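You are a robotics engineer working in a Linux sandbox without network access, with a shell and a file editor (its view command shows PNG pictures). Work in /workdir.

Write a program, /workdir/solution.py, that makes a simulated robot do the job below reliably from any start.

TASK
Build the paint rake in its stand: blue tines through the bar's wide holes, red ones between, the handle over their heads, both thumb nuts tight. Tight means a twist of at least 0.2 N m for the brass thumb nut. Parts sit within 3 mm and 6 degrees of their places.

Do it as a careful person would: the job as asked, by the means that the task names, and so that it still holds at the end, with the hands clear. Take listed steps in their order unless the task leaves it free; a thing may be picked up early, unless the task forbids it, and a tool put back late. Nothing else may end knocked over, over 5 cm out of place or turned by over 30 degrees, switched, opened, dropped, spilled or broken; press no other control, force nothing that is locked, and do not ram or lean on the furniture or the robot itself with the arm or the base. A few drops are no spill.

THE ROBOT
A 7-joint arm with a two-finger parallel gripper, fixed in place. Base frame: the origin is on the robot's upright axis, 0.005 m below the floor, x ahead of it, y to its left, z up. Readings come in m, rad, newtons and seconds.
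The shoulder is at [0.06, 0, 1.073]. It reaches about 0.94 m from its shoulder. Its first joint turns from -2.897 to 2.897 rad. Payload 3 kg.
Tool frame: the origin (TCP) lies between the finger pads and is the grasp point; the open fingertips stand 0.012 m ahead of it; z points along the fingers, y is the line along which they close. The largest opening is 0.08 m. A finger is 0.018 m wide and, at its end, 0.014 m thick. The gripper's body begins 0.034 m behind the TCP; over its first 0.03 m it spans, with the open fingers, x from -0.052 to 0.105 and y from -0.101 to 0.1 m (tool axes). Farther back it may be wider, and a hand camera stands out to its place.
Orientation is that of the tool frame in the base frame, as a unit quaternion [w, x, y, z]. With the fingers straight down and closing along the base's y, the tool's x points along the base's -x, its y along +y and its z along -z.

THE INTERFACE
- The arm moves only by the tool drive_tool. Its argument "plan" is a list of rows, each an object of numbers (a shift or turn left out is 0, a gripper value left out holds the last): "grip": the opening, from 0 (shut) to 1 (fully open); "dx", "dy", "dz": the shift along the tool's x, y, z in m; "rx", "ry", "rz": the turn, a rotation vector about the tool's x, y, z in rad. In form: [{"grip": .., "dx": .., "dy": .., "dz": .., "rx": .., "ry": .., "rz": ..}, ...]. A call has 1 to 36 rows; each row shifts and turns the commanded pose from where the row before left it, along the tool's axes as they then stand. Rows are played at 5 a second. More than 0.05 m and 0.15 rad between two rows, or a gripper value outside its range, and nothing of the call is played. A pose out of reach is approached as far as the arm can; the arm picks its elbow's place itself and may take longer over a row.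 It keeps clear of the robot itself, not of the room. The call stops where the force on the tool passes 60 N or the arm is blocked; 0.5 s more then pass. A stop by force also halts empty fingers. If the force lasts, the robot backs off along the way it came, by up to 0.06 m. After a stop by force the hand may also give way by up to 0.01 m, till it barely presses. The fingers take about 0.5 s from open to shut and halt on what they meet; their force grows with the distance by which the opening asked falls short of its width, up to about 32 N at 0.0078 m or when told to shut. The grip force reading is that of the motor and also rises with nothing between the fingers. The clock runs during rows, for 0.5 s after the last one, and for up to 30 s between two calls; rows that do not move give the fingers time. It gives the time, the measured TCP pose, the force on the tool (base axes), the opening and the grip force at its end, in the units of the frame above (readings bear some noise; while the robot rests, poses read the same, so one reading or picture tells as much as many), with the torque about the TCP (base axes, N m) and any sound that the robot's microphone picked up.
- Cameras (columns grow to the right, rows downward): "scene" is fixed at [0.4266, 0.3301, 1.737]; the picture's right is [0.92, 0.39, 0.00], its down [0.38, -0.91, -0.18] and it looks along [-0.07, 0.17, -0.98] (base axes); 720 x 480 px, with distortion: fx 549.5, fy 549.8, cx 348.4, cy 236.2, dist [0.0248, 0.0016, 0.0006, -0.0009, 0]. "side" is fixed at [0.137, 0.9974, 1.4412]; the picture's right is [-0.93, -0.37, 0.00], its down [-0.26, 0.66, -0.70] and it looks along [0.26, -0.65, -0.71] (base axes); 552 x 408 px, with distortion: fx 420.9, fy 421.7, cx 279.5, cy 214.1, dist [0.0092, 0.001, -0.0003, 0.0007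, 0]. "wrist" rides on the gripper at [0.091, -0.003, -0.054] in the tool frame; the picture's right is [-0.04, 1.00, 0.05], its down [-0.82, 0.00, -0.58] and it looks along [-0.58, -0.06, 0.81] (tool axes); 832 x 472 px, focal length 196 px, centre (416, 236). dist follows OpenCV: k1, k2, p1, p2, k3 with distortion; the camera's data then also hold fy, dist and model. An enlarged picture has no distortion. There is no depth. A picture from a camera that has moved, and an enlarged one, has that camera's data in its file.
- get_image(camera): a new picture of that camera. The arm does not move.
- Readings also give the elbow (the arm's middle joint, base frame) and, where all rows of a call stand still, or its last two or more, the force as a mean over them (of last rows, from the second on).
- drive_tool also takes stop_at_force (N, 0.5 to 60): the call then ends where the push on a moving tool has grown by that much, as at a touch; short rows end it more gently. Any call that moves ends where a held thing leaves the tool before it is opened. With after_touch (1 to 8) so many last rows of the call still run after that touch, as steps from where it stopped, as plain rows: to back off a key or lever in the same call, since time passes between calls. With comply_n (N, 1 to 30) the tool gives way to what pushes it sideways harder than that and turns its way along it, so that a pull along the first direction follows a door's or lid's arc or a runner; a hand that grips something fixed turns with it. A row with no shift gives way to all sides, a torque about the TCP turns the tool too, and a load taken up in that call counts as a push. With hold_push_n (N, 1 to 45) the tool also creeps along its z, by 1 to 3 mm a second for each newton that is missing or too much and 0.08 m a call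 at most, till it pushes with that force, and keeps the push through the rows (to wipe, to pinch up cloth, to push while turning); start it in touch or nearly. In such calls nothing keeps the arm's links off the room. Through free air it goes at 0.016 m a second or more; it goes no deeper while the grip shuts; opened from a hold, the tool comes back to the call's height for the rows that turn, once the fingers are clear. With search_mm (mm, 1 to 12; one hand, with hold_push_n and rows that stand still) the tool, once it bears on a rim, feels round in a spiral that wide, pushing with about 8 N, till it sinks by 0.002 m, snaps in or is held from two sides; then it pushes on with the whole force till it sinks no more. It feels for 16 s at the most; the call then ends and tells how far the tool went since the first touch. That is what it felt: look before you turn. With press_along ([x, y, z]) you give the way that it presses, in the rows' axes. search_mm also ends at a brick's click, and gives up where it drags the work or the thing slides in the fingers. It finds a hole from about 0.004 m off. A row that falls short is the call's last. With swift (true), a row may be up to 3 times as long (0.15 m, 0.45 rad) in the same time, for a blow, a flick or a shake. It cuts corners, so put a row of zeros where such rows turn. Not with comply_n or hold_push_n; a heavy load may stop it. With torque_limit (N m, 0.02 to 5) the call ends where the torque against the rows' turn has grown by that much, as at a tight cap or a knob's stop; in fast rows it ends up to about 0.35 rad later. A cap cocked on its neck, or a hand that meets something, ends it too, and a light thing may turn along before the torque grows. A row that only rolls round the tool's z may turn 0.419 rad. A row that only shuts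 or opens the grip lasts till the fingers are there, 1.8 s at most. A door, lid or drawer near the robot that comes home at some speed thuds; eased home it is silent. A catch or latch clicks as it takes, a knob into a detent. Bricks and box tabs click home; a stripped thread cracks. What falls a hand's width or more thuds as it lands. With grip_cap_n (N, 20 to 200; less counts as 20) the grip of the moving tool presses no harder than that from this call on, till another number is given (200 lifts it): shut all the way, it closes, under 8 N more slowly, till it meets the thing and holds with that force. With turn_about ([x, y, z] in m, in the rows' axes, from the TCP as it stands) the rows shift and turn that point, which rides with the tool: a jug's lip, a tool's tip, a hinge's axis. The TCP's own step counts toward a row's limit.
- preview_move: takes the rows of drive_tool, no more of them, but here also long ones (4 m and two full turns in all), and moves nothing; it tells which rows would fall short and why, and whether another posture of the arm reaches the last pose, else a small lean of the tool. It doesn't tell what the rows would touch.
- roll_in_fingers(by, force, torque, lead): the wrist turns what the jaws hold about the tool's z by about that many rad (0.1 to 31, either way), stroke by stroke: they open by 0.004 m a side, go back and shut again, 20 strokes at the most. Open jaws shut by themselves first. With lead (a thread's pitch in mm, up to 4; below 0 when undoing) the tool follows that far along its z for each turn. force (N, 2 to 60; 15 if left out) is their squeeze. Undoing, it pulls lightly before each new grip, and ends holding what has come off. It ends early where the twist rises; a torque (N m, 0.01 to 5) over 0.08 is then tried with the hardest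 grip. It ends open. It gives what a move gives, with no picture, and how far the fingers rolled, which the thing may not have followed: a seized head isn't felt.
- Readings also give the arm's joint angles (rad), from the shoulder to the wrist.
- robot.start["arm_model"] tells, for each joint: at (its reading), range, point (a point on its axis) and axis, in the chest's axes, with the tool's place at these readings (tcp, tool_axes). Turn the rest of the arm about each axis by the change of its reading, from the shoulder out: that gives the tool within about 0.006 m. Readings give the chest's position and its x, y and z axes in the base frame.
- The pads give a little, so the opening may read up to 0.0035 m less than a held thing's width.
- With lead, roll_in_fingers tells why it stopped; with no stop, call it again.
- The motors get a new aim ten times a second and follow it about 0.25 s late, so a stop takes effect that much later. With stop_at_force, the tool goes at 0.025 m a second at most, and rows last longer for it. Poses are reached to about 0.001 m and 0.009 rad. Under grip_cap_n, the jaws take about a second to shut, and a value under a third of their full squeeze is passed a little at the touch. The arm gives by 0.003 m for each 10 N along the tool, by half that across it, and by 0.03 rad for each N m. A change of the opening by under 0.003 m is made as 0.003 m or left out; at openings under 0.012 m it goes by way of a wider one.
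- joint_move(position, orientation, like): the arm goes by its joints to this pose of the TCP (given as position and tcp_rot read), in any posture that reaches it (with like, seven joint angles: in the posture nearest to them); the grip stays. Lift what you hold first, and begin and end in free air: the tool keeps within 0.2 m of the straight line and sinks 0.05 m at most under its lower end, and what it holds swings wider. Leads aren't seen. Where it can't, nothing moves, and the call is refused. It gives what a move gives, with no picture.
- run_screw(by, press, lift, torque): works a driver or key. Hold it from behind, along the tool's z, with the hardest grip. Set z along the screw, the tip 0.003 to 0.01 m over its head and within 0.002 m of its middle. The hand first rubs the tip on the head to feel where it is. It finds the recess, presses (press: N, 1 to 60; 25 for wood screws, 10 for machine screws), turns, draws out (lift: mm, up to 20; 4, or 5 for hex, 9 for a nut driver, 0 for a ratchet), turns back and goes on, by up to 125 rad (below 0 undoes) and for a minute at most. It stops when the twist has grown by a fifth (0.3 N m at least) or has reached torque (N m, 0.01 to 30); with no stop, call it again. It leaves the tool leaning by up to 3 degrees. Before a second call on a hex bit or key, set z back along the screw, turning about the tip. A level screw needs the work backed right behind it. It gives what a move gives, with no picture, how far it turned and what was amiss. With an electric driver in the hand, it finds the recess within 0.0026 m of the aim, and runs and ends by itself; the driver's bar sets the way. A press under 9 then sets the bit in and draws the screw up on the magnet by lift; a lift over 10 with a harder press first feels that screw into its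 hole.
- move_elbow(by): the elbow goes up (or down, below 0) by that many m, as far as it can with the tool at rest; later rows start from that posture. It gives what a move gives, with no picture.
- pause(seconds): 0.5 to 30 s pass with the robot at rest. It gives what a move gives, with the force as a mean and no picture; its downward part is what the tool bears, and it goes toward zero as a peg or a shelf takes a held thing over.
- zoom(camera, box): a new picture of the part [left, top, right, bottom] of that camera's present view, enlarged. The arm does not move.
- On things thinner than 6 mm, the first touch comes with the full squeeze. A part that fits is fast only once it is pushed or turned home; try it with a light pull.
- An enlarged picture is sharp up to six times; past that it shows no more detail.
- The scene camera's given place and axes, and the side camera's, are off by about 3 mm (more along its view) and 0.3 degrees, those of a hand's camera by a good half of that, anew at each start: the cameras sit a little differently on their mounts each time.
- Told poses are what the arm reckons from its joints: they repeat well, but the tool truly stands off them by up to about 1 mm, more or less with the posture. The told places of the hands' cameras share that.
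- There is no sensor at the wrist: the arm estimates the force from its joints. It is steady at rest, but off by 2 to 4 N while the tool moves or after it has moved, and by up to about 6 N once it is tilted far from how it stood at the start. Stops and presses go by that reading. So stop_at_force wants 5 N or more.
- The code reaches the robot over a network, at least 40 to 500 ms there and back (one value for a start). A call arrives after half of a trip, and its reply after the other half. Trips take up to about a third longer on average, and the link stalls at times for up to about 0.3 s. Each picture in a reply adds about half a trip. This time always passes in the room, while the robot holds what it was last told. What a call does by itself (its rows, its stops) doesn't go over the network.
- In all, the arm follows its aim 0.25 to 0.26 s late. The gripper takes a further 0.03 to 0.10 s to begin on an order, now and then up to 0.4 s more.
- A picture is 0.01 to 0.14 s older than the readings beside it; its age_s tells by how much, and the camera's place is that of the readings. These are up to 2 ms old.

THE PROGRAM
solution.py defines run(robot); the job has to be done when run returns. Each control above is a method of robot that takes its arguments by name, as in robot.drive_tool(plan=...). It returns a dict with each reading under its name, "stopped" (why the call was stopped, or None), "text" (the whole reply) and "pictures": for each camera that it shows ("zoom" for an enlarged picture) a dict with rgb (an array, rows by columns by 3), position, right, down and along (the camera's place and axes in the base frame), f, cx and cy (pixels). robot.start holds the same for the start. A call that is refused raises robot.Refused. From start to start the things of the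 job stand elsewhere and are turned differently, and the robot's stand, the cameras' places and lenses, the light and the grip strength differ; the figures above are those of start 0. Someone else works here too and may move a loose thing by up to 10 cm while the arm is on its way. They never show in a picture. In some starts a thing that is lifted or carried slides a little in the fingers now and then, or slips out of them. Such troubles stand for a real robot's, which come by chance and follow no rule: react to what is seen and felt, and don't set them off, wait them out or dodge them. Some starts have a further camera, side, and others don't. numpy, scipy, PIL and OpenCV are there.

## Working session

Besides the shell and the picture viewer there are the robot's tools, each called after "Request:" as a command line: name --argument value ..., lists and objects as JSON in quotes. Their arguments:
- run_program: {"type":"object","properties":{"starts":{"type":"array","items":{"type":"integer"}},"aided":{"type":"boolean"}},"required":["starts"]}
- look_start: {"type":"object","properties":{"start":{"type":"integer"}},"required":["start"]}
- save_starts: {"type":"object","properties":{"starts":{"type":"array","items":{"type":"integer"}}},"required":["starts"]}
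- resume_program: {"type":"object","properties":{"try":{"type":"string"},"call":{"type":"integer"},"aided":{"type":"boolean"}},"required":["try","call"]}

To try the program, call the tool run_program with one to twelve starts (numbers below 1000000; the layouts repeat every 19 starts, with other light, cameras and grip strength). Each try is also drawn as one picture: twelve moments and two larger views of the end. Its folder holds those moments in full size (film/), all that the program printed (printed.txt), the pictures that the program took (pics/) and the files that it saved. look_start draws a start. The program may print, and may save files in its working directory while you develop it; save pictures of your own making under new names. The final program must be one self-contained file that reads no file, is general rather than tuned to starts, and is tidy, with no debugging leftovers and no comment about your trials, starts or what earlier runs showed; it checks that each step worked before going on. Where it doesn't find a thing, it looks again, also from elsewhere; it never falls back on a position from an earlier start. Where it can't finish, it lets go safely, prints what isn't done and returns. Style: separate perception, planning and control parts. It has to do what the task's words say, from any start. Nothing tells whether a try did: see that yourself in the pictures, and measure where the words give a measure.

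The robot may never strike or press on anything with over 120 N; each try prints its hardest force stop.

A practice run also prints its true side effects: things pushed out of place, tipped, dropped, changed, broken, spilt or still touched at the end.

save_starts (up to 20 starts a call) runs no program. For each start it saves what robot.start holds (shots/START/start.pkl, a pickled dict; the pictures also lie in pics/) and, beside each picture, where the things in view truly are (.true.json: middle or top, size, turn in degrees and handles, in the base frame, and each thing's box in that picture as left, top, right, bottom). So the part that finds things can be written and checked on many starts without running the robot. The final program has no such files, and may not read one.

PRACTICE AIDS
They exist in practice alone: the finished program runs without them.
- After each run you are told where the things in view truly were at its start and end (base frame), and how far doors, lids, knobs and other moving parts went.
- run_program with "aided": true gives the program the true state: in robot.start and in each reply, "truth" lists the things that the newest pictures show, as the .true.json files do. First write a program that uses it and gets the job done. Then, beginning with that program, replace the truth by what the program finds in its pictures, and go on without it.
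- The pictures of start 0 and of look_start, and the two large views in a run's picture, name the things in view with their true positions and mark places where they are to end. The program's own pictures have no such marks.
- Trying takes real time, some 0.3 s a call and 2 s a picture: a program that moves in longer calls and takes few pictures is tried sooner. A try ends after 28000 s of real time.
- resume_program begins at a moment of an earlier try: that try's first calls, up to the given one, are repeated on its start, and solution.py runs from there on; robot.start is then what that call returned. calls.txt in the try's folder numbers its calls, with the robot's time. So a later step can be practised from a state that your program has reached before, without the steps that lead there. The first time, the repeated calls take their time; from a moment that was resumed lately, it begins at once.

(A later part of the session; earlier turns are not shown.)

```bash
cd /workdir && cat src/70_job.py
```

```text
# =============================================================================
# Control: the job
# =============================================================================

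ATTEMPTS = 5
TWIST_ASKED, TWIST_AIMED = 0.2, 0.28    # N m
THREAD_PITCH = 1.0


class Job:
    def __init__(self, robot):
        self.robot = robot
        self.bench = Bench(robot)
        self.load = None        # the kind of part in the fingers
        self.grip = None        # its pose in the tool's frame
        self.stock = {}         # the colour of the tine in each seat of the block

    def steps(self):
        return ([("finding the parts", self.bench.survey), ("the bar in the stand", self.seat_bar)]
                + [(f"tine {number} ({tine_colour(x)})", partial(self.set_tine, x))
                   for number, x in enumerate(HOLE_XS[::-1], 1)]
                + [("the handle", self.lay_handle),
                   ("the first nut", partial(self.start_nut, STUD_XS[0], 1.0)),
                   ("the second nut", partial(self.start_nut, STUD_XS[1], 0.4)),
                   ("tightening the nuts", self.tighten_nuts)])

    def work(self, steps):
        """Does the steps in order.  Returns those that are not done."""
        for index, (name, step) in enumerate(steps):
            trace('STEP', name, self)
            for _ in range(ATTEMPTS):
                try:
                    step()
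                    break
                except (Failure, self.robot.api.Refused) as trouble:
                    print(f"{name}: {trouble}")
                    trace('TROUBLE', name, trouble)
                    self.back_off()
            else:
                return steps[index:]
        return []

    def back_off(self):
        """Draws the hand up out of the work."""
        robot = self.robot
        robot.play([robot.aim] * 3)
        if not robot.holds:
            self.load = None
        robot.play(path(robot.aim, robot.aim.at_height(max(self.level(), robot.aim.p[2])), 15))

    def withdraw(self):
        """Puts down what the hand still holds and takes it well clear of the work."""
        try:
            if self.load:
                self.set_down()
        except (Failure, self.robot.api.Refused):
            self.robot.feel(self.robot.aim.at_height(self.bench.table), stride=4)
            self.release()
        clear = self.robot.aim.at_height(max(self.bench.table + 260, self.robot.aim.p[2]))
        self.robot.play(path(self.robot.aim, clear, 25))

    # ---- handling ----------------------------------------------------------

    def held(self, tool):
        return Part(SHAPES[self.load], tool @ self.grip, self.bench.scale)

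    def level(self):
        return self.bench.level(max(self.held(Pose()).corners()[:, 2].max() - 10, FINGERTIP) if self.load else FINGERTIP)

    def pick(self, kind, part, options):
        """Takes a part by the best of some grasps, after a last look at it."""
        robot, bench = self.robot, self.bench
        grasp, opening = best_option(options, bench.obstacles(part))
        robot.travel(grasp.shifted(Z * 28), self.level(), opening)
        view = robot.look(part.corners())
        seen = fit([view], part, freedom(3, 3, 0.2, yaw=0.03 * (kind in ("bar", "handle"))), 3)
        trace('  last look', view, seen, seen.pose.p - part.pose.p)
        require(seen.support > 0.5 and (kind not in SHAFT_RADII or head_colour(view, seen) == kind),
                "the part is no longer where it was")
        grasp = seen.pose @ part.pose.inverse() @ grasp
        reached = robot.play(path(robot.aim, grasp.shifted(Z * 18), 4) + path(grasp.shifted(Z * 18), grasp, 4), stop_at_force=8)
        require(reached or robot.pose.p[2] < grasp.p[2] + 2, "something is in the fingers' way")
        robot.set_jaws(0)
        width = {"bar": BAR_WIDTH, "handle": GRIP_WIDTH, "nut": 2 * NUT_RADIUS}.get(kind, 2 * HEAD_RADIUS)
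        if abs(robot.opening - width * bench.scale[1]) > 3:
            robot.set_jaws(opening)
            raise Failure("the fingers missed the part")
        axes = turn(Z * Pose(robot.pose.R @ FINGERS_DOWN).yaw)
        grip = robot.pose.inverse() @ Pose(axes, seen.pose.p)
        self.load, self.grip = kind, Pose(grip.R, grip.p * [1, 0, 1])
        if kind in bench.seen:
            bench.seen[kind] = bench.seen[kind][1:]
            bench.spots += list(seen.at([(x, 0, 0) for x in range(-100, 101, 20)])) if kind != "nut" else []

    def release(self):
        self.robot.set_jaws(self.robot.opening + 12)
        self.load = None

    def look_at_load(self, points=None):
        """Measures how the part sits in the fingers.  Returns the view and the part."""
        robot = self.robot
        require(robot.holds, "the part slipped out of the fingers")
        view = robot.look(None if points is None else np.vstack([self.held(robot.pose).corners(), points]))
        part = held_part(view, self.load, self.grip, self.bench.scale)
        trace('  in hand', view, part, self.grip.p, (view.hand.pose.inverse() @ part.pose).p, np.degrees(turn_vector((view.hand.pose.inverse() @ part.pose).R @ FINGERS_DOWN)))
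        if part.support > 0.4:
            self.grip = view.hand.pose.inverse() @ part.pose
        return view, self.held(view.hand.pose)

    def set_down(self):
        """Stands what the hand holds on a free place of the table, well within reach."""
        robot, bench = self.robot, self.bench
        yaw, obstacles = (robot.pose @ self.grip).yaw, bench.obstacles()
        crowd = KDTree(obstacles[:, :2])
        tools = [upright(spot, yaw) @ self.grip.inverse() for spot in bench.spots]
        goal, _ = best_option([(tool, robot.opening + 12, max(110 - crowd.query(self.held(tool).hull()[:, :2])[0].min(), 0)
                                + max(stretch(tool_at(tool.p, 0)) - 650, 0)) for tool in tools], obstacles)
        hang = goal.p[2] - self.held(goal).corners()[:, 2].min()
        robot.travel(goal.at_height(bench.table + hang + 12), self.level())
        robot.feel(goal.shifted(-Z * 3), stride=2)
        self.release()
        robot.rise(30)
        return self.grip, goal

    def place_long_part(self, seat, headroom, find_seat):
        """Brings the bar or the handle down on its seat, which is measured from beside it."""
        robot = self.robot
        for offset in probing_offsets(0.9)[:7]:
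            seat = turned_towards(seat, self.held(robot.pose).pose.yaw)
            beside = (seat.pose @ self.grip.inverse()).shifted(Z * (headroom + 15) - 55 * heading(facing_across(seat)))
            robot.travel(beside, beside.p[2])
            seat = turned_towards(find_seat(*self.look_at_load()), seat.pose.yaw)
            goal = (seat.pose @ self.grip.inverse()).shifted(offset)
            robot.move(goal.shifted(Z * (headroom + 15)))
            robot.settle(goal.shifted(Z * (headroom + 3)), self.grip([(-110, 0, 0), (110, 0, 0)]), 0.45)
            robot.feel(goal.shifted(-Z * 4), stride=1.5)
            trace('  down', robot.pose.p - goal.p)
            _, part = self.look_at_load()
            if np.abs((part.corners() - seat.corners())[:, 2]).max() < 3.5:
                return seat
            robot.move(robot.aim.at_height(goal.p[2] + headroom + 20), stride=10)
        raise Failure("the part does not go down on its seat")

    # ---- the bar -----------------------------------------------------------

    def seat_bar(self):
        robot, bench = self.robot, self.bench

        def find_seat(view, bar):
            stand = fit([view], bench.seen["stand"][0], LYING, 3, [bar])
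            trace('  stand again', view, stand, stand.pose.p - bench.seen["stand"][0].pose.p)
            require(stand.support > 0.4, "the stand is no longer where it was")
            bench.seen["stand"] = [stand]
            return stand.carrying("bar", Z * SEAT)

        if self.load or not bench.seen["stand"]:
            bench.locate("stand", facing_along(self.held(robot.pose)) if self.load else None)
        if not self.load:
            bar = bench.locate("bar", facing_along(bench.seen["stand"][0]))
            self.pick("bar", bar, lengthwise_grasps(bar, BAR_WIDTH, 0.5, [0, *range(-60, 61, 5)]))
        headroom = (STAND_TOP - SEAT) * bench.scale[2]
        seat = self.place_long_part(bench.seen["stand"][0].carrying("bar", Z * SEAT), headroom, find_seat)
        pull = pull_needed(seat.at([(x, 0, NUT_SEAT + FINGERTIP) for x in STUD_XS]))
        if pull.any():
            robot.feel(robot.aim.shifted(pull), stride=0.4, force=40)
        seat = self.held(robot.pose)
        self.release()
        bench.bar, bench.seen["stand"] = seat.placed(upright(seat.pose.p, seat.pose.yaw)), []
        bar = fit([bench.inspect_rake()], bench.bar, RESTING, 3)
        trace('bar seated', bar, bar.pose.p[2] - bench.table - SEAT * bench.scale[2])
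        require(np.abs(bar.at([(x, 0, -SEAT) for x in STUD_XS])[:, 2] - bench.table).max() < 2.5,
                "the bar lies on the stand's rim")

    # ---- the tines ---------------------------------------------------------

    def take_stock(self, facing):
        block = self.bench.locate("block", facing)
        view = self.robot.look(block.corners())
        self.stock = {seat: head_colour(view, block.carrying("head", seat)) for seat in BLOCK_SEATS}
        trace('stock', view, block, self.stock)

    def fetch_tine(self, colour, facing):
        robot, bench = self.robot, self.bench
        if colour not in self.stock.values():
            self.take_stock(facing)
        stock, self.stock = self.stock, {}
        heads = {seat: bench.seen["block"][0].carrying("head", seat) for seat in stock if stock[seat]}
        seats = sorted(heads, key=lambda seat: length(heads[seat].pose.p - SHOULDER))
        require(colour in stock.values(), f"there is no {colour} tine in the block")
        pull = pull_needed([head.pose.p + Z * FINGERTIP for head in heads.values()])
        if pull.any():
            self.pick(stock[seats[0]], heads[seats[0]], leaning_grasps(heads[seats[0]], 24))
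            robot.feel(robot.aim.shifted(pull), stride=0.5, force=25)
            self.release()
            raise Failure("the block was out of reach and has been drawn nearer")
        seat = next(seat for seat in seats if stock[seat] == colour)
        self.pick(colour, heads[seat], upright_grasps(heads[seat], 24, facing))
        self.stock = {**stock, seat: None}
        self.grip = Pose(FINGERS_DOWN, self.grip.p * Z)
        robot.rise(SHAFT * bench.scale[2] + 8)

    def insert_tine(self, x):
        robot, bench = self.robot, self.bench
        shaft = Z * SHAFT * bench.scale[2]

        def seated():
            return upright(bench.bar.at((x, 0, BAR_TOP)), bench.bar.pose.yaw) @ self.grip.inverse()

        robot.travel(seated().shifted(shaft + Z * 12), self.level())
        for offset in [np.zeros(3)] + probing_offsets(2.0):
            view, tine = self.look_at_load(bench.bar.at([(x - 35, y, BAR_TOP) for y in (-20, 20)]))
            require(bench.track_bar(view, tine), "the stand is no longer where it was")
            goal = seated()
            robot.settle(goal.shifted(shaft + Z * 2 + offset), self.grip([-shaft]), 0.5)
            robot.feel(goal.shifted(shaft - Z * 10 + offset))
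            if robot.pose.p[2] < (goal.p + shaft)[2] - 5:
                robot.feel(goal.shifted(shaft - Z * 14), stride=2, force=12)
                robot.feel(goal.shifted(-Z * 1.5), stride=3, force=12)
                trace('  tine down', robot.pose.p - goal.p)
                if robot.pose.p[2] < goal.p[2] + 15:
                    return
            robot.move(robot.aim.at_height((goal.p + shaft)[2] + 12), stride=10)
        raise Failure("the tine does not go into its hole")

    def set_tine(self, x):
        robot, bench, colour = self.robot, self.bench, tine_colour(x)
        if self.load:
            bench.inspect_rake()
        else:
            self.fetch_tine(colour, bench.bar.pose.yaw)
        self.insert_tine(x)
        self.release()
        robot.rise(30)
        seat = bench.bar.carrying("head", (x, 0, BAR_TOP))
        view = robot.look(seat.corners(), 25)
        head = fit([view], seat, freedom(0.7, 0.7, 2), 3)
        trace('tine set', view, head, seat.pose.inverse()(head.pose.p))
        require(head.support > 0.5 and head_colour(view, head) == colour, "the tine is not in its hole")
        bench.fitted.append(("head", (x, 0, BAR_TOP)))

    # ---- the handle --------------------------------------------------------

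    def lay_handle(self):
        bench, place = self.bench, (0, 0, BAR_TOP + HEAD_TOP)

        def find_seat(view, handle):
            require(bench.track_bar(view, handle), "the stand is no longer where it was")
            return bench.bar.carrying("handle", place)

        bench.inspect_rake()
        if not self.load:
            handle = bench.locate("handle")
            self.pick("handle", handle, lengthwise_grasps(handle, GRIP_WIDTH, 16, [-15, -25, 0, 15]))
        headroom = (STUD_TOP - place[2]) * bench.scale[2]
        self.place_long_part(bench.bar.carrying("handle", place), headroom, find_seat)
        self.release()
        bench.fitted.append(("handle", place))
        view = bench.inspect_rake()
        seat = bench.bar.carrying("handle", place)
        handle = fit([view], seat, RESTING, 3)
        trace('handle seated', view, handle, seat.pose.inverse()(handle.pose.p))
        require(handle.support > 0.5 and np.abs(handle.corners() - seat.corners()).max() < 3,
                "the handle does not lie on the tines' heads")

    # ---- the nuts ----------------------------------------------------------

    def fetch_nut(self, facing):
        bench = self.bench
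        opening = 2 * NUT_RADIUS * bench.scale[0] + 14
        nut = bench.locate("nut")
        if pull_needed([nut.pose.p + Z * FINGERTIP]).any():
            self.pick("nut", nut, leaning_grasps(nut, opening, (0, -10, 10, -20, 20)))
            grip, tool = self.set_down()
            bench.seen["nut"].insert(0, nut.placed(upright((tool @ grip).p, 0)))
            nut = bench.locate("nut")
        self.pick("nut", nut, upright_grasps(nut, opening, facing))
        self.grip = Pose(FINGERS_DOWN, self.grip.p * Z)

    def slip_on_nut(self, x):
        """Lowers the nut over its stud until it meets the thread."""
        robot, bench = self.robot, self.bench
        facing, views = facing_across(bench.bar), []
        stud = bench.bar.carrying("stud", (x, 0, 0))
        for turned in (-0.6, 0.6):
            robot.travel(upright(stud.at(Z * STUD_TOP) + Z * 22, facing + turned) @ self.grip.inverse(), self.level())
            views.append(self.look_at_load(stud.corners())[0])
        found = fit(views, stud, freedom(2, 2, 1), 2.5)
        trace('  stud', views[0], found, found.pose.p - stud.pose.p)
        trace('  stud', views[1], found)
        require(found.support > 0.4, "the stand is no longer where it was")
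        for offset in probing_offsets(1.1):
            goal = upright(found.at(Z * STUD_TOP) + offset, facing + turned) @ self.grip.inverse()
            robot.settle(goal.shifted(Z * 3), self.grip([(0, 0, 0)]), 0.35)
            robot.feel(goal.shifted(-Z * 17))
            trace('  nut down', robot.pose.p - goal.p)
            if robot.holds and robot.pose.p[2] < goal.p[2] - 5:
                bench.bar = bench.bar.placed(bench.bar.pose.shifted((found.pose.p - stud.pose.p) * [1, 1, 0]))
                return
            robot.move(goal.shifted(Z * 8))
            self.look_at_load(stud.corners())
        raise Failure("the nut does not go over its stud")

    def nut_on_stud(self, guess):
        """The nut on a stud, measured from where the hand is."""
        view = self.robot.look(guess.corners(), 20)
        nuts = [fit([view], guess.placed(guess.pose.shifted(Z * rise)), freedom(2, 2, 3), 3) for rise in (0, -4, 4)]
        nut = max(nuts, key=lambda nut: nut.support)
        trace('  nut on stud', view, nut, 'gap', self.bench.bar.pose.inverse()(nut.pose.p)[2] - NUT_SEAT * nut.scale[2], view.hand.pose.inverse()(nut.pose.p))
        require(nut.support > 0.6, "the nut is not on its stud")
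        return nut

    def turn_nut(self, nut, angle, stride=0.41, limit=0.35):
        """One stroke on a nut between the open fingers.  Returns the nut and the twist reached."""
        opening = 2 * NUT_RADIUS * nut.scale[0] + 8
        point = nut.pose.p + Z * (FINGERTIP + 2.5)
        least, most = free_arc(point, opening, self.bench.obstacles(nut))
        angle = min(angle, most - least)
        self.robot.swing_to(tool_at(point, np.clip(facing_and_lean(self.robot.aim)[0], least + angle, most)))
        turned, twist = self.robot.stroke(angle, stride, opening, limit)
        return nut.placed(nut.pose.shifted(-Z * THREAD_PITCH * turned / (2 * np.pi))), twist

    def start_nut(self, x, slack):
        """Runs a nut down to `slack` above the handle, which one tight nut alone would lever up."""
        robot, bench = self.robot, self.bench
        if self.load:
            bench.inspect_rake()
        else:
            self.fetch_nut(facing_across(bench.bar))
        self.slip_on_nut(x)
        nut = self.held(robot.pose)
        nut = nut.placed(upright(nut.pose.p, 0))
        self.load = None
        robot.stroke(1.5, 0.2, 2 * NUT_RADIUS * nut.scale[0] + 8, 0.35)
        for _ in range(6):
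            nut = self.nut_on_stud(nut)
            goal = bench.bar.at((x, 0, NUT_SEAT))[2] + slack
            if nut.pose.p[2] < goal + 0.3:
                bench.fitted.append(("nut", (x, 0, NUT_SEAT)))
                return
            goal = max(goal, nut.pose.p[2] - 2.9)
            for _ in range(12):
                if nut.pose.p[2] > goal + 0.1:
                    nut, twist = self.turn_nut(nut, 2 * np.pi * (nut.pose.p[2] - goal) / THREAD_PITCH)
        raise Failure("the nut does not run down its thread")

    def tighten_nut(self, x):
        """Turns a nut until it resists.  Returns the twists measured after each stroke."""
        robot, bench = self.robot, self.bench
        nut = bench.bar.carrying("nut", (x, 0, NUT_SEAT))
        facing = facing_across(bench.bar) + 1.0
        robot.travel(tool_at(nut.pose.p + Z * 38, facing), self.level(), 2 * NUT_RADIUS * nut.scale[0] + 8)
        nut = self.nut_on_stud(nut)
        require(robot.feel(tool_at(nut.pose.p + Z * (FINGERTIP + 2.5), facing), stride=4, force=9),
                "something is in the fingers' way")
        twists = []
        while len(twists) < 20 and max(twists, default=0) < TWIST_AIMED and sum(t > TWIST_ASKED for t in twists) < 4:
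            nut, twist = self.turn_nut(nut, 1.2 if twists and twists[-1] < 0.1 else 0.5, 0.12, 0.6)
            twists.append(twist)
        self.nut_on_stud(nut)
        trace('tightened', x, np.array(twists))
        return twists

    def tighten_nuts(self):
        """Tightens the nuts in turn until both are found tight as they stand."""
        tight = 0
        for visit in range(8):
            twists = self.tighten_nut(STUD_XS[visit % 2])
            tight = 0 if max(twists) < TWIST_ASKED else tight + 1 if twists[0] >= TWIST_ASKED else 1
            if tight >= 2 and visit >= 2:
                return
        raise Failure("the nuts do not stay tight")


def run(robot):
    job = Job(Robot(robot))
    left = job.work(job.steps())
    job.withdraw()
    print("Not done: " + ", ".join(name for name, _ in left) if left else "The rake is built and both nuts are tight.")
```

```bash
cd /workdir && cat dev/tracer.py resume.py show.py lg.sh dev/tools.py; ls runs/014*
```

```text
# ---- development tracing (not part of the final program) ----
import pickle as _pickle, traceback as _tb, time as _time
np.set_printoptions(precision=2, suppress=True, linewidth=250)
_S = dict(t0=_time.time(), log=None, pics=0, calls=globals().get('_CALL0', 0), rec=[], ids={})
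_make_view = make_view
def make_view(picture, hand):
    v = _make_view(picture, hand); _S['ids'][id(v.rgb)] = picture.get('_n'); return v
def _kind(p):
    return next((k for k, s in SHAPES.items() if s is p.shape), 'part')
def _src(a):
    if isinstance(a, Part): return f"Part(SHAPES[{_kind(a)!r}],{_src(a.pose)},{_src(a.scale)})"
    if isinstance(a, Pose): return f"Pose({_src(a.R)},{_src(a.p)})"
    if isinstance(a, np.ndarray): return f"np.array({a.tolist()}).reshape({a.shape})"
    if isinstance(a, dict): return '{' + ','.join(f'{k!r}:{_src(v)}' for k, v in a.items() if k not in ('robot', 'bench')) + '}'
    if isinstance(a, list): return '[' + ','.join(map(_src, a)) + ']'
    if isinstance(a, tuple): return '(' + ''.join(_src(b) + ',' for b in a) + ')'
    return repr(a)
def _fmt(a):
    if isinstance(a, Job):
        open(f"state_{_S['calls']}.txt", 'w').write(_src((vars(a), vars(a.bench), a.robot.mount_error, a.robot.grip, a.robot.aim)))
        return f"at call {_S['calls']} real {_time.time() - _S['t0']:.0f} cpu {_time.process_time():.0f}"
    if isinstance(a, Part): return f"<{_kind(a)} {a.pose.p} yaw {np.degrees(a.pose.yaw):.2f} tilt {np.degrees(a.pose.tilt):.1f} sup {a.support:.2f}>"
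    if isinstance(a, View): return f"[pic {_S['ids'].get(id(a.rgb))} rec {len(_S['rec'])}]"
    if isinstance(a, Pose): return f"<{a.p} {np.degrees(turn_vector(a.R))}>"
    if isinstance(a, (float, np.floating)): return f"{a:.2f}"
    return str(a)
def trace(*args):
    print(*map(_fmt, args), file=_S['log'], flush=True)
    v = next((a for a in args if isinstance(a, View)), None)
    if v is not None:
        dots = []
        for p in args:
            if isinstance(p, Part):
                m = EdgeMatch(v, p, 0.8); dots.append(np.column_stack([v.project(p.at(m.points)), m.hits(p)]).astype(np.float32))
        _S['rec'].append(dict(tag=args[0].strip(), pic=_S['ids'].get(id(v.rgb)), cam=(v.camera.R, v.camera.p), hand=(v.hand.pose.R, v.hand.pose.p, 2 * v.hand.shape[-3].low[1]),
            parts=[(_kind(p), p.pose.R, p.pose.p, p.scale) for p in args if isinstance(p, Part)], dots=dots))
class _Proxy:
    def __init__(s, api): s._a = api; s.start = api.start; s.Refused = api.Refused; s._last = set()
    def __getattr__(s, name):
        def call(**k):
            d = {a: b for a, b in k.items() if a != 'plan'}
            try: r = getattr(s._a, name)(**k)
            except s._a.Refused as e:
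                trace('  # REFUSED', name, d, e); raise
            _S['calls'] += 1
            for p in r.get('pictures', {}).values(): p['_n'] = _S['pics']; _S['pics'] += 1
            if 'position' in r and not r.get('pictures'):
                known = ('clock', 'position', 'tcp_rot', 'wrist_force', 'moment', 'opening', 'grip_force', 'joint', 'elbow', 'chest', 'mean force', 'stopped')
                extra = [l for l in r['text'].split('\n') if not l.startswith(known)]
                trace(f"  #{_S['calls']}", name[:5], len(k.get('plan', [])), d or '', 't', r['clock'], np.array(r['position']) * 1000, 'F', r['wrist_force'], 'Mz', r['moment'][2], 'open', r['opening'] * 1000, r['grip_force'], 'q', np.array(r['joint angles'])[[2, 3, 6]], *(['STOP', r['stopped'].replace('the force on the tool changed by as much as was asked', 'TOUCH').split('; the commanded')[0]] if r['stopped'] else []), *extra)
            if r.get('truth'):
                now = {(t['name'], tuple(t['centre']), t['yaw'], t['tilt']) for t in r['truth'] if any(w in t['name'] for w in ('rake', 'tine', 'nut'))}
                if now - s._last: trace('  truth', *sorted(now - s._last))
                s._last |= now
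            return r
        return call
_run = run
def run(robot):
    _S['log'] = open('log.txt', 'w'); t0 = _time.time()
    try: _run(_Proxy(robot))
    except Exception:
        trace('CRASH', _tb.format_exc()); print('CRASH', _tb.format_exc()[-300:])
    trace('END real', _time.time() - t0, 'pics', _S['pics'])
    _pickle.dump(_S['rec'], open('rec.pkl', 'wb'))
# resume.py RUN 'step name prefix' : builds a solution.py that goes on from that step of an earlier try
import sys,re,glob,os
d=glob.glob(f"/workdir/runs/{sys.argv[1].replace('_','_start')}")[0]
m=re.search(r'^STEP (%s.*?) at call (\d+)'%re.escape(sys.argv[2]),open(d+'/log.txt').read(),re.M)
name,call=m.group(1),int(m.group(2))
n=int(sys.argv[3]) if len(sys.argv)>3 else 99
open('/workdir/dev/resume_extra.py','w').write(f'''

_CALL0 = {call}
def run(robot):
    job = Job(Robot(robot))
    j, b, job.robot.mount_error, job.robot.grip, job.robot.aim = {open(d+f'/state_{call}.txt').read()}
    vars(job).update(j); vars(job.bench).update(b)
    if 'before' in globals(): before(job)
    steps = job.steps()
    left = job.work(steps[[n for n, _ in steps].index({name!r}):][:{n}])
    job.withdraw()
    print('left', [n for n, _ in left])
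''')
os.system('/workdir/build.sh dev /workdir/dev/resume_extra.py '+' '.join(sys.argv[4:]));print(os.path.basename(d),call)
exec(open('/workdir/dev/tools.py').read())
ims=[]
for a in sys.argv[1:]:
    if '_' in a: R=Run(a.replace('_','_start'))
    elif a.lstrip('-').isdigit(): ims.append(R.image(int(a)%len(R.rec)))
    else: ims+=[R.image(i) for i,r in enumerate(R.rec) if r['tag']==a]
n=len(ims);mont(ims,'/workdir/v/m1.png',1 if n==1 else 2 if n<=4 else 3,832 if n<=2 else 700 if n<=4 else 560)
#!/bin/bash
# lg.sh RUN [pattern] : the log without calls
f=$(ls -d /workdir/runs/${1/_/_start})/log.txt
grep -vE '^  #|^  truth|^      moved|^    settle|sighting|  scan' $f | grep -E "${2:-.}" | cut -c1-${W:-230}
import glob,json,pickle,os,sys,time
exec(''.join(open(f).read() for f in sorted(glob.glob('/workdir/src/*.py'))))
sys.path.insert(0,'/workdir')
from mont import mont
np.set_printoptions(precision=2,suppress=True,linewidth=200)
def truth(s):
    seen={}
    for f in glob.glob(f'/workdir/shots/{s}/pics/*.true.json'):
        for th in json.load(open(f))['things']: seen[(th['name'],tuple(th['centre']))]=th
    return list(seen.values())
def true_scale(T):
    t=[q for q in T if 'rake stand' in q['name']][0]
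    b=[q for q in T if 'rake bar' in q['name']][0]
    s=(t['size'][0]+b['size'][0])/.502;return np.array([s,s,(t['size'][2]+b['size'][2])/.112])
def true_parts(T,kind):
    sc=true_scale(T);name={'bar':'rake bar','stand':'rake stand','handle':'rake handle','nut':'thumb nut','block':'tine block','head':' tine'}[kind]
    out=[]
    for t in T:
        if t['name'].endswith(name):
            p=np.array(t['centre'])*1000;p[2]=t['foot_top_z'][0]*1000+(44*sc[2] if kind=='head' else 0)
            out.append(Part(SHAPES[kind],upright(p,np.radians(t['yaw'])),sc))
    return out
def tool_of(r):
    q=r['tcp_rot'];return Pose(Rotation.from_quat([q[1],q[2],q[3],q[0]]).as_matrix(),np.array(r['position'])*1000)
def draw(view,parts,reach=0.8,others=(),k=1):
    im=cv2.resize(np.clip(view.rgb,0,255).astype(np.uint8)[...,::-1],None,fx=k,fy=k,interpolation=cv2.INTER_CUBIC).copy()
    for part in parts:
        m=EdgeMatch(view,part,reach,others)
        for u,h in zip(view.project(part.at(m.points)),m.hits(part)):
            cv2.circle(im,tuple(np.round(((u+.5)*k-.5)*16).astype(int)),16,(0,255,0) if h>.5 else (255,0,255),-1,cv2.LINE_AA,4)
    return im
def trace(*a): pass
class Run:
    def __init__(s,d):
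        s.d=glob.glob(f'/workdir/runs/{d}')[0];s.rec=pickle.load(open(s.d+'/rec.pkl','rb'))
        s.files=[f for f in sorted(glob.glob(s.d+'/pics/*.png'),key=lambda f:int(os.path.basename(f).split('_')[0])) if not os.path.basename(f).startswith('000')]
    def view(s,i):
        r=s.rec[i];f=s.files[r['pic']];p=json.load(open(f[:-3]+'json'));p['rgb']=cv2.imread(f)[...,::-1]
        return replace(make_view(p,hand_model(Pose(*r['hand'][:2]),r['hand'][2])),camera=Pose(*r['cam']))
    def parts(s,i): return [Part(SHAPES.get(k),Pose(R,p),sc) for k,R,p,sc in s.rec[i]['parts']]
    def image(s,i):
        im=np.clip(s.view(i).rgb,0,255).astype(np.uint8)[...,::-1].copy()
        for d in s.rec[i]['dots']:
            for u in d: cv2.circle(im,tuple(np.round(u[:2]*16).astype(int)),14,(0,255,0) if u[2]>.5 else (255,0,255),-1,cv2.LINE_AA,4)
        cv2.putText(im,f"{i} {s.rec[i]['tag']}",(5,25),0,.8,(0,255,255),2);return im
runs/014_start1:
calls.txt
film
film.png
log.txt
pics
printed.txt
rec.pkl
solution.py
state_110.txt
state_124.txt
state_2.txt
state_27.txt
state_48.txt
state_65.txt
state_82.txt
state_96.txt

runs/014_start15:
calls.txt
film
film.png
log.txt
pics
printed.txt
rec.pkl
solution.py
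state_109.txt
state_123.txt
state_137.txt
state_156.txt
state_2.txt
state_215.txt
state_27.txt
state_49.txt
state_66.txt
state_81.txt
state_95.txt
```

```bash
cd /workdir && W=220 ./lg.sh 014_15 | grep -v moved | awk '/STEP the second nut/{f=1} f' | head -120
```

```text
STEP the second nut at call 215 real 310 cpu 14
inspect nut [pic 54 rec 67] <nut [826.31 401.43 719.34] yaw 0.00 tilt 0.0 sup 0.91>
      option <[825.99 401.26 735.78] [-148.27  -53.45  -54.12]> 39.84 stretch 705.49 room 20.98 cost 10.50
  last look [pic 55 rec 68] <nut [826.71 402.57 719.76] yaw -0.00 tilt 0.0 sup 0.96> [ 0.72  1.31 -0.04]
      option <[677.98 314.51 735.4 ] [-148.14  -53.69  -54.36]> 37.50 stretch 546.65 room 99.11 cost 0.00
TROUBLE the second nut a move was cut short
inspect nut [pic 57 rec 69] <nut [846.48 345.59 719.34] yaw 30.85 tilt 0.0 sup 0.65>
      option <[847.17 345.89 734.33] [-167.85  -17.23  -51.92]> 39.84 stretch 705.92 room 57.43 cost 9.00
  last look [pic 58 rec 70] <nut [848.58 347.23 718.4 ] yaw 30.85 tilt 0.0 sup 0.87> [1.41 1.34 0.05]
      option <[713.57 294.58 735.16] [-167.98  -17.15  -51.99]> 37.50 stretch 571.23 room 71.83 cost 0.00
inspect nut [pic 59 rec 71] <nut [713.27 294.21 719.26] yaw 0.00 tilt 0.0 sup 0.97>
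      option <[713.55 294.37 731.02] [ 109.03 -143.23   -0.  ]> 39.84 stretch 643.11 room 100.00 cost 0.00
  last look [pic 60 rec 72] <nut [713.5  293.79 717.94] yaw 0.00 tilt 0.0 sup 0.68> [-0.05 -0.58 -0.08]
  in hand [pic 61 rec 73] <nut [494.94 547.08 839.34] yaw 40.18 tilt 9.1 sup 0.79> [-0.   -0.   13.66] [-2.9   0.07 12.94] [-0.21 -8.98  0.  ]
  in hand [pic 62 rec 74] <nut [493.54 542.68 838.73] yaw 108.75 tilt 12.3 sup 0.68> [-2.9   0.07 12.94] [-0.54  0.07 12.98] [-0.25  3.32  0.02]
  stud [pic 61 rec 75] <stud [492.07 544.77 770.58] yaw 164.56 tilt 0.0 sup 0.97> [-0.29  0.31 -0.32]
  stud [pic 62 rec 76] <stud [492.07 544.77 770.58] yaw 164.56 tilt 0.0 sup 0.97>
  nut down [ 0.2  -0.35 -1.4 ]
  in hand [pic 63 rec 77] <nut [492.15 545.79 823.67] yaw 108.85 tilt 0.3 sup 0.72> [-0.54  0.07 12.98] [-1.52  0.1  13.42] [-0.42  3.26 -0.01]
  nut down [-0.2  -0.24 -1.79]
  in hand [pic 64 rec 78] <nut [493.99 544.88 824.43] yaw 109.33 tilt 1.2 sup 0.71> [-1.52  0.1  13.42] [-0.49  0.1  12.91] [-0.48  4.55  0.03]
  nut down [ 0.75  0.28 -1.1 ]
  in hand [pic 65 rec 79] <nut [491.1  545.41 824.15] yaw 109.35 tilt 3.2 sup 0.73> [-0.49  0.1  12.91] [-0.44  0.06 12.77] [-0.44  7.48  0.01]
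  nut down [ 0.28  0.58 -1.07]
  in hand [pic 66 rec 80] <nut [490.88 544.42 824.37] yaw 109.16 tilt 1.4 sup 0.73> [-0.44  0.06 12.77] [-0.4   0.   12.67] [-0.5   9.2   0.01]
  nut down [ 0.34  0.18 -8.62]
    stroke 1.50 twist -0.07
  nut on stud [pic 67 rec 81] <nut [488.21 540.76 807.39] yaw 0.00 tilt 0.0 sup 0.61> gap 4.48 [ 4.15 -0.5  11.18]
    stroke 2.31 twist 0.00
    stroke 2.30 twist 0.04
    stroke 2.31 twist 0.00
    stroke 2.30 twist -0.01
    stroke 2.31 twist 0.00
    stroke 2.31 twist 0.01
    stroke 2.30 twist -0.05
    stroke 2.09 twist 0.01
  nut on stud [pic 68 rec 82] <nut [489.89 540.66 802.42] yaw 0.00 tilt 0.0 sup 0.52> gap -0.49 [ 0.55  0.56 17.7 ]
TROUBLE the second nut the nut is not on its stud
inspect nut [pic 71 rec 83] None <nut [519.   558.22 719.34] yaw 4.33 tilt 0.0 sup 0.61>
inspect nut [pic 74 rec 84] None <nut [518.89 558.18 719.34] yaw 4.33 tilt 0.0 sup 0.59>
inspect nut [pic 77 rec 85] None <nut [518.91 558.23 719.34] yaw 98.60 tilt 0.0 sup 0.59>
inspect nut [pic 79 rec 86] None <nut [527.02 626.73 719.34] yaw 136.26 tilt 0.0 sup 0.68>
inspect nut [pic 81 rec 87] None <nut [519.1  557.96 719.34] yaw 0.00 tilt 0.0 sup 0.73>
inspect nut [pic 84 rec 88] None <nut [518.93 558.12 719.34] yaw 4.33 tilt 0.0 sup 0.59>
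inspect nut [pic 87 rec 89] None <nut [518.83 558.13 719.34] yaw 4.33 tilt 0.0 sup 0.59>
TROUBLE the second nut the nut was not found
inspect nut [pic 90 rec 90] None <nut [518.95 558.2  719.34] yaw 4.33 tilt 0.0 sup 0.59>
inspect nut [pic 93 rec 91] None <nut [518.88 558.16 719.34] yaw 4.33 tilt 0.0 sup 0.59>
inspect nut [pic 96 rec 92] None <nut [518.84 558.23 719.34] yaw 0.00 tilt 0.0 sup 0.58>
inspect nut [pic 98 rec 93] None <nut [527.65 626.55 719.34] yaw 136.29 tilt 0.0 sup 0.73>
inspect nut [pic 100 rec 94] None <nut [519.16 558.01 719.34] yaw 91.87 tilt 0.0 sup 0.73>
inspect nut [pic 103 rec 95] None <nut [518.92 558.14 719.34] yaw 4.33 tilt 0.0 sup 0.59>
inspect nut [pic 106 rec 96] None <nut [518.81 558.14 719.34] yaw 4.33 tilt 0.0 sup 0.59>
TROUBLE the second nut the nut was not found
inspect nut [pic 109 rec 97] None <nut [518.94 558.26 719.34] yaw 0.00 tilt 0.0 sup 0.58>
inspect nut [pic 112 rec 98] None <nut [518.93 558.16 719.34] yaw 4.33 tilt 0.0 sup 0.59>
inspect nut [pic 115 rec 99] None <nut [518.8  558.22 719.34] yaw 98.60 tilt 0.0 sup 0.58>
inspect nut [pic 117 rec 100] None <nut [527.38 626.58 719.34] yaw 136.62 tilt 0.0 sup 0.71>
inspect nut [pic 119 rec 101] None <nut [519.23 558.06 719.34] yaw 94.33 tilt 0.0 sup 0.65>
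inspect nut [pic 122 rec 102] None <nut [518.9  558.15 719.34] yaw 140.02 tilt 0.0 sup 0.59>
inspect nut [pic 125 rec 103] None <nut [518.86 558.11 719.34] yaw 4.33 tilt 0.0 sup 0.59>
TROUBLE the second nut the nut was not found
END real 629.33 pics 126
```

```bash
cd /workdir && awk '/STEP the second nut/{f=1} f' runs/014_start15/log.txt | head -40 | cut -c1-330; python3 show.py 014_15 72 73 74 77 81 82
```

```text
STEP the second nut at call 215 real 310 cpu 14
  #216 drive 2  t 350.00 [688.2 490.3 850.8] F [-1.2, -1.7, -0.6] Mz 0.11 open 34.30 0.10 q [-0.37  0.8   1.4 ]
      moved [-0.25  0.01 -0.54] [-1.35  1.93 -1.7 ]
  #217 drive 13  t 353.20 [762.9 369.1 884. ] F [-0.3, -0.8, 1.5] Mz 0.08 open 79.90 0.00 q [-0.18  0.84 -0.06]
      moved [-0.64  0.28  0.34] [-0.96  3.88  0.5 ]
inspect nut [pic 54 rec 67] <nut [826.31 401.43 719.34] yaw 0.00 tilt 0.0 sup 0.91>
      option <[825.99 401.26 735.78] [-148.27  -53.45  -54.12]> 39.84 stretch 705.49 room 20.98 cost 10.50
  #219 drive 34  t 361.20 [825.6 402.1 763.1] F [0.4, -0.9, 0.2] Mz 0.20 open 40.10 0.10 q [ 0.46  0.93 -3.22]
      moved [-0.25 -0.89  0.67] [-1.46  0.05 -3.91]
  last look [pic 55 rec 68] <nut [826.71 402.57 719.76] yaw -0.00 tilt 0.0 sup 0.96> [ 0.72  1.31 -0.04]
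  #221 drive 8 {'stop_at_force': 8} t 363.60 [827.1 402.8 735.9] F [-0.7, -0.9, 0.0] Mz 0.24 open 40.10 0.10 q [ 0.48  0.81 -3.27]
  #222 drive 1  t 364.60 [827.  402.8 735.9] F [-0.9, -0.9, 0.1] Mz 0.23 open 25.50 31.00 q [ 0.48  0.81 -3.27]
      option <[677.98 314.51 735.4 ] [-148.14  -53.69  -54.36]> 37.50 stretch 546.65 room 99.11 cost 0.00
  #223 drive 12  t 365.80 [822.8 401.3 847.5] F [-1.7, -0.9, 1.3] Mz 0.07 open 0.00 23.90 q [ 0.44  1.16 -3.18] STOP stopped in row 4: the held thing left the tool
  truth ('brass thumb nut', (0.848, 0.348, 0.725), -143.0, 180)
TROUBLE the second nut a move was cut short
  #224 drive 3  t 367.00 [823.3 400.9 847.7] F [-1.0, -0.8, 1.5] Mz 0.06 open 0.00 24.00 q [ 0.44  1.16 -3.18]
  #225 drive 1  t 367.80 [823.1 400.9 850.1] F [-1.5, -0.8, 1.4] Mz 0.00 open 0.00 25.00 q [ 0.44  1.16 -3.18]
  #226 drive 33  t 375.00 [606.7 532.4 989.4] F [-1.0, 0.4, 1.8] Mz 0.10 open 0.00 24.10 q [-0.04  1.08 -0.01]
      moved [ 0.52  0.32 -0.04] [ 1.85  0.75 -1.54]
  #228 drive 11  t 378.90 [785.  319.4 884.8] F [-1.0, -0.2, 0.4] Mz 0.03 open 79.90 0.10 q [-0.11  0.87 -0.04]
      moved [-0.09 -0.08 -0.46] [1.54 2.37 0.28]
inspect nut [pic 57 rec 69] <nut [846.48 345.59 719.34] yaw 30.85 tilt 0.0 sup 0.65>
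      option <[847.17 345.89 734.33] [-167.85  -17.23  -51.92]> 39.84 stretch 705.92 room 57.43 cost 9.00
  #230 drive 31  t 386.60 [847.5 346.2 762.3] F [-0.3, 0.2, 0.8] Mz 0.08 open 40.10 0.10 q [ 0.14  0.92 -2.51]
      moved [ 0.3  -0.24  0.24] [-2.54  0.05  0.28]
  last look [pic 58 rec 70] <nut [848.58 347.23 718.4 ] yaw 30.85 tilt 0.0 sup 0.87> [1.41 1.34 0.05]
  #232 drive 8 {'stop_at_force': 8} t 388.90 [848.7 347.7 734.3] F [-0.5, -0.9, 3.5] Mz 0.23 open 40.10 0.00 q [ 0.14  0.79 -2.53]
  #233 drive 1  t 389.90 [848.8 347.6 734.3] F [0.0, -0.8, 2.4] Mz 0.24 open 25.50 31.10 q [ 0.14  0.79 -2.53]
      option <[713.57 294.58 735.16] [-167.98  -17.15  -51.99]> 37.50 stretch 571.23 room 71.83 cost 0.00
  #234 drive 11  t 392.80 [713.5 294.9 745.7] F [-0.5, 0.3, 1.0] Mz 0.07 open 25.50 30.80 q [-0.35  1.71 -1.99]
  truth ('brass thumb nut', (0.713, 0.296, 0.737), -143.0, 180)
      moved [-0.24 -0.33  0.34] [ 0.  0. -0.]
  #235 drive 7 {'stop_at_force': 7} t 394.80 [713.8 295.1 734.6] F [-1.9, 0.0, 5.7] Mz 0.12 open 25.50 30.80 q [-0.36  1.69 -1.98]
  truth ('brass thumb nut', (0.713, 0.296, 0.725), -143.0, 180)
  #236 drive 1  t 395.70 [713.8 295.6 734.5] F [-2.1, 0.7, 5.0] Mz 0.08 open 37.40 0.10 q [-0.36  1.69 -1.97]
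  #237 drive 3  t 396.90 [713.8 294.9 762.2] F [0.1, -1.3, 1.0] Mz 0.04 open 37.70 0.00 q [-0.33  1.74 -1.99]
      moved [ 0.26 -0.27  0.13] [1.71 2.1  0.53]
  #238 drive 4  t 398.30 [713.6 295.2 850.6] F [-1.4, 0.8, 1.5] Mz 0.00 open 37.70 0.00 q [-0.16  1.85 -2.14]
      moved [ 0.22 -0.5  -0.26] [-1.47  1.12  1.63]
```

View /workdir/v/m1.png

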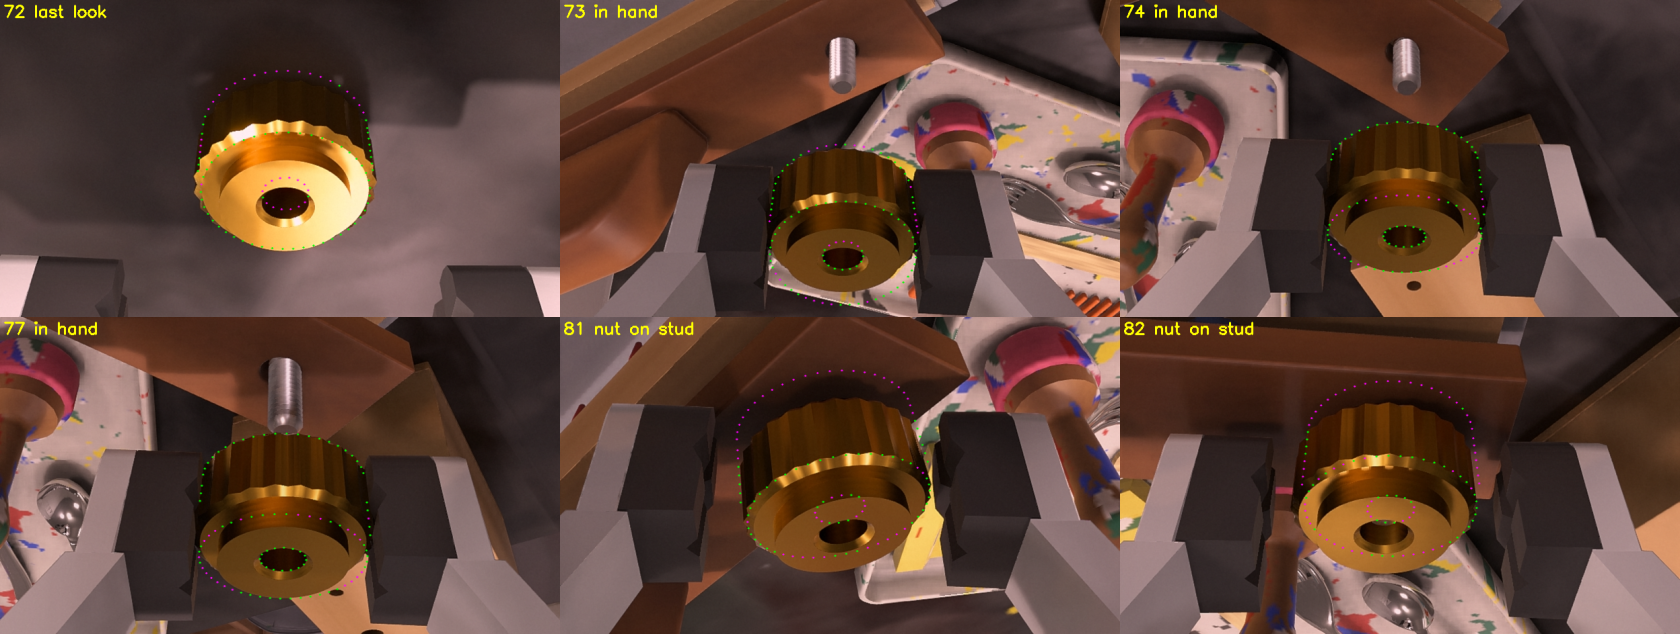

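```bash
cd /workdir && awk '/STEP the first nut/{f=1} f' runs/014_start15/log.txt | grep -E 'truth|stroke|STEP|nut on|nut down' | cut -c1-200 | head -90; cat runs/014_start15/printed.txt | tail -30
```

```text
STEP the first nut at call 156 real 187 cpu 11
  truth ('brass thumb nut', (0.792, 0.433, 0.725), -20.0, 0)
  truth ('brass thumb nut', (0.712, 0.296, 0.735), -20.0, 0)
  truth ('brass thumb nut', (0.712, 0.296, 0.725), -20.0, 0)
  truth ('brass thumb nut', (0.712, 0.296, 0.726), -20.0, 1)
  truth ('brass thumb nut', (0.687, 0.491, 0.845), -54.0, 1)
  truth ('brass thumb nut', (0.687, 0.491, 0.845), 14.0, 0)
  truth ('brass thumb nut', (0.687, 0.491, 0.825), 15.0, 0)
  truth ('brass thumb nut', (0.687, 0.491, 0.814), 15.0, 0) ('rake bar', (0.589, 0.518, 0.793), -16.0, 0) ('rake handle', (0.59, 0.519, 0.813), -16.0, 0)
  nut down [-0.21 -0.3  -8.19]
  truth ('brass thumb nut', (0.688, 0.491, 0.814), -72.0, 0) ('fine red tine', (0.548, 0.53, 0.769), -44.0, 0) ('rake bar', (0.589, 0.518, 0.793), -15.0, 0) ('rake handle', (0.59, 0.519, 0.814), -15.0
  truth ('rake handle', (0.59, 0.519, 0.813), -15.0, 0)
    stroke 1.50 twist 0.10
  nut on stud [pic 51 rec 64] <nut [688.25 490.25 807.67] yaw 0.00 tilt 0.0 sup 0.93> gap 4.76 [ 0.15 -0.17 12.24]
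  truth ('brass thumb nut', (0.687, 0.491, 0.813), 25.0, 0)
    stroke 4.60 twist 0.00
  truth ('brass thumb nut', (0.688, 0.491, 0.813), 25.0, 0)
  truth ('brass thumb nut', (0.687, 0.491, 0.813), 118.0, 0)
  truth ('brass thumb nut', (0.687, 0.491, 0.813), 119.0, 0)
    stroke 4.60 twist 0.03
  truth ('brass thumb nut', (0.688, 0.491, 0.813), 118.0, 0)
  truth ('brass thumb nut', (0.688, 0.491, 0.812), -146.0, 0)
  truth ('broad blue tine', (0.659, 0.499, 0.769), -121.0, 0)
    stroke 4.60 twist 0.00
  truth ('brass thumb nut', (0.688, 0.491, 0.811), -35.0, 0)
    stroke 4.42 twist -0.04
  nut on stud [pic 52 rec 65] <nut [688.1  490.4  805.16] yaw 0.00 tilt 0.0 sup 0.94> gap 2.24 [ 0.1   0.04 13.79]
  truth ('broad blue tine', (0.521, 0.538, 0.769), -24.0, 0)
  truth ('brass thumb nut', (0.687, 0.491, 0.811), 59.0, 0)
    stroke 4.60 twist -0.02
  truth ('brass thumb nut', (0.687, 0.491, 0.81), -125.0, 0)
    stroke 3.21 twist 0.00
  nut on stud [pic 53 rec 66] <nut [687.85 490.66 803.99] yaw 0.00 tilt 0.0 sup 0.95> gap 1.07 [ 0.56 -0.06 14.17]
STEP the second nut at call 215 real 310 cpu 14
  truth ('brass thumb nut', (0.848, 0.348, 0.725), -143.0, 180)
  truth ('brass thumb nut', (0.713, 0.296, 0.737), -143.0, 180)
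  truth ('brass thumb nut', (0.713, 0.296, 0.725), -143.0, 180)
  truth ('brass thumb nut', (0.713, 0.296, 0.725), -144.0, 180)
  truth ('brass thumb nut', (0.493, 0.547, 0.846), -178.0, 180)
  truth ('brass thumb nut', (0.492, 0.545, 0.845), -109.0, 171)
  truth ('brass thumb nut', (0.491, 0.546, 0.826), -109.0, 177)
  truth ('brass thumb nut', (0.491, 0.546, 0.821), -109.0, 178)
  nut down [ 0.2  -0.35 -1.4 ]
  truth ('brass thumb nut', (0.491, 0.546, 0.831), -109.0, 178)
  truth ('brass thumb nut', (0.492, 0.546, 0.826), -109.0, 178)
  truth ('brass thumb nut', (0.491, 0.546, 0.826), -109.0, 178)
  truth ('brass thumb nut', (0.492, 0.546, 0.821), -109.0, 178)
  nut down [-0.2  -0.24 -1.79]
  truth ('brass thumb nut', (0.493, 0.546, 0.831), -109.0, 178)
  truth ('brass thumb nut', (0.491, 0.548, 0.826), -109.0, 177)
  truth ('brass thumb nut', (0.491, 0.547, 0.826), -110.0, 177)
  truth ('brass thumb nut', (0.49, 0.547, 0.825), -110.0, 176)
  truth ('brass thumb nut', (0.49, 0.547, 0.826), -110.0, 176)
  truth ('brass thumb nut', (0.49, 0.548, 0.826), -110.0, 176)
  truth ('brass thumb nut', (0.491, 0.547, 0.822), -111.0, 180)
  nut down [ 0.75  0.28 -1.1 ]
  truth ('brass thumb nut', (0.49, 0.547, 0.831), -111.0, 179)
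  truth ('brass thumb nut', (0.49, 0.546, 0.827), -111.0, 177)
  truth ('brass thumb nut', (0.49, 0.546, 0.822), -114.0, 180)
  nut down [ 0.28  0.58 -1.07]
  truth ('brass thumb nut', (0.49, 0.545, 0.831), -113.0, 179)
  truth ('brass thumb nut', (0.49, 0.544, 0.826), -113.0, 178)
  truth ('brass thumb nut', (0.49, 0.545, 0.826), -113.0, 177)
  truth ('brass thumb nut', (0.491, 0.544, 0.826), -114.0, 178)
  truth ('brass thumb nut', (0.491, 0.545, 0.814), -114.0, 180) ('brass thumb nut', (0.687, 0.49, 0.81), -125.0, 0) ('broad blue tine', (0.658, 0.499, 0.769), -120.0, 0) ('fine red tine', (0.548, 0.52
  nut down [ 0.34  0.18 -8.62]
  truth ('brass thumb nut', (0.493, 0.543, 0.815), 157.0, 178) ('brass thumb nut', (0.689, 0.488, 0.811), -125.0, 2) ('broad blue tine', (0.523, 0.537, 0.769), -24.0, 2) ('broad blue tine', (0.66, 0.4
  truth ('brass thumb nut', (0.493, 0.545, 0.814), 157.0, 180) ('brass thumb nut', (0.689, 0.49, 0.81), -125.0, 0) ('broad blue tine', (0.523, 0.536, 0.769), -24.0, 0) ('broad blue tine', (0.66, 0.498
    stroke 1.50 twist -0.07
  nut on stud [pic 67 rec 81] <nut [488.21 540.76 807.39] yaw 0.00 tilt 0.0 sup 0.61> gap 4.48 [ 4.15 -0.5  11.18]
  truth ('brass thumb nut', (0.689, 0.491, 0.81), -125.0, 0) ('broad blue tine', (0.523, 0.537, 0.769), -23.0, 0) ('broad blue tine', (0.66, 0.499, 0.769), -120.0, 0) ('fine red tine', (0.55, 0.529, 0
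  truth ('brass thumb nut', (0.488, 0.536, 0.816), 32.0, 169) ('brass thumb nut', (0.685, 0.483, 0.812), -125.0, 11) ('broad blue tine', (0.521, 0.537, 0.772), -23.0, 11) ('broad blue tine', (0.658, 0
  truth ('brass thumb nut', (0.491, 0.545, 0.814), 33.0, 180) ('fine red tine', (0.602, 0.514, 0.769), -14.0, 0) ('rake handle', (0.59, 0.517, 0.813), -15.0, 0)
    stroke 2.31 twist 0.00
  truth ('brass thumb nut', (0.491, 0.544, 0.814), 71.0, 180) ('broad blue tine', (0.521, 0.536, 0.769), -23.0, 0)
  truth ('brass thumb nut', (0.491, 0.543, 0.814), 71.0, 180) ('brass thumb nut', (0.688, 0.491, 0.81), -124.0, 0) ('fine red tine', (0.603, 0.513, 0.769), -14.0, 0) ('fine red tine', (0.631, 0.506, 0
  truth ('brass thumb nut', (0.489, 0.537, 0.815), -56.0, 171) ('brass thumb nut', (0.685, 0.485, 0.812), -125.0, 9) ('broad blue tine', (0.52, 0.536, 0.771), -23.0, 9) ('broad blue tine', (0.657, 0.4
  truth ('brass thumb nut', (0.491, 0.544, 0.814), -57.0, 180) ('brass thumb nut', (0.687, 0.491, 0.81), -124.0, 0) ('broad blue tine', (0.52, 0.536, 0.769), -23.0, 0) ('fine red tine', (0.547, 0.528,
    stroke 2.30 twist 0.04
  truth ('brass thumb nut', (0.491, 0.544, 0.814), -43.0, 180) ('broad blue tine', (0.657, 0.499, 0.769), -120.0, 0)
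  truth ('brass thumb nut', (0.491, 0.543, 0.814), -43.0, 180) ('broad blue tine', (0.521, 0.535, 0.769), -23.0, 0) ('fine red tine', (0.63, 0.507, 0.769), -117.0, 0)
  truth ('brass thumb nut', (0.489, 0.537, 0.815), -176.0, 172) ('brass thumb nut', (0.685, 0.485, 0.812), -125.0, 8) ('broad blue tine', (0.52, 0.536, 0.771), -23.0, 8) ('broad blue tine', (0.657, 0.
  truth ('brass thumb nut', (0.49, 0.543, 0.813), -176.0, 180) ('fine red tine', (0.547, 0.529, 0.769), -44.0, 0) ('fine red tine', (0.602, 0.513, 0.769), -14.0, 0)
    stroke 2.31 twist 0.00
  truth ('brass thumb nut', (0.491, 0.544, 0.813), -176.0, 180) ('fine red tine', (0.575, 0.522, 0.769), 46.0, 0)
  truth ('brass thumb nut', (0.489, 0.538, 0.815), 53.0, 173) ('brass thumb nut', (0.686, 0.485, 0.812), -125.0, 7) ('broad blue tine', (0.52, 0.535, 0.77), -23.0, 7) ('broad blue tine', (0.657, 0.499
  truth ('brass thumb nut', (0.491, 0.543, 0.813), 53.0, 180) ('brass thumb nut', (0.687, 0.49, 0.81), -124.0, 0) ('fine red tine', (0.63, 0.506, 0.769), -118.0, 0)
    stroke 2.30 twist -0.01
  truth ('brass thumb nut', (0.49, 0.543, 0.813), 62.0, 180)
  truth ('brass thumb nut', (0.49, 0.543, 0.813), 61.0, 180)
the second nut: a move was cut short
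the second nut: the nut is not on its stud
the second nut: the nut was not found
the second nut: the nut was not found
the second nut: the nut was not found
Not done: the second nut, tightening the nuts
```

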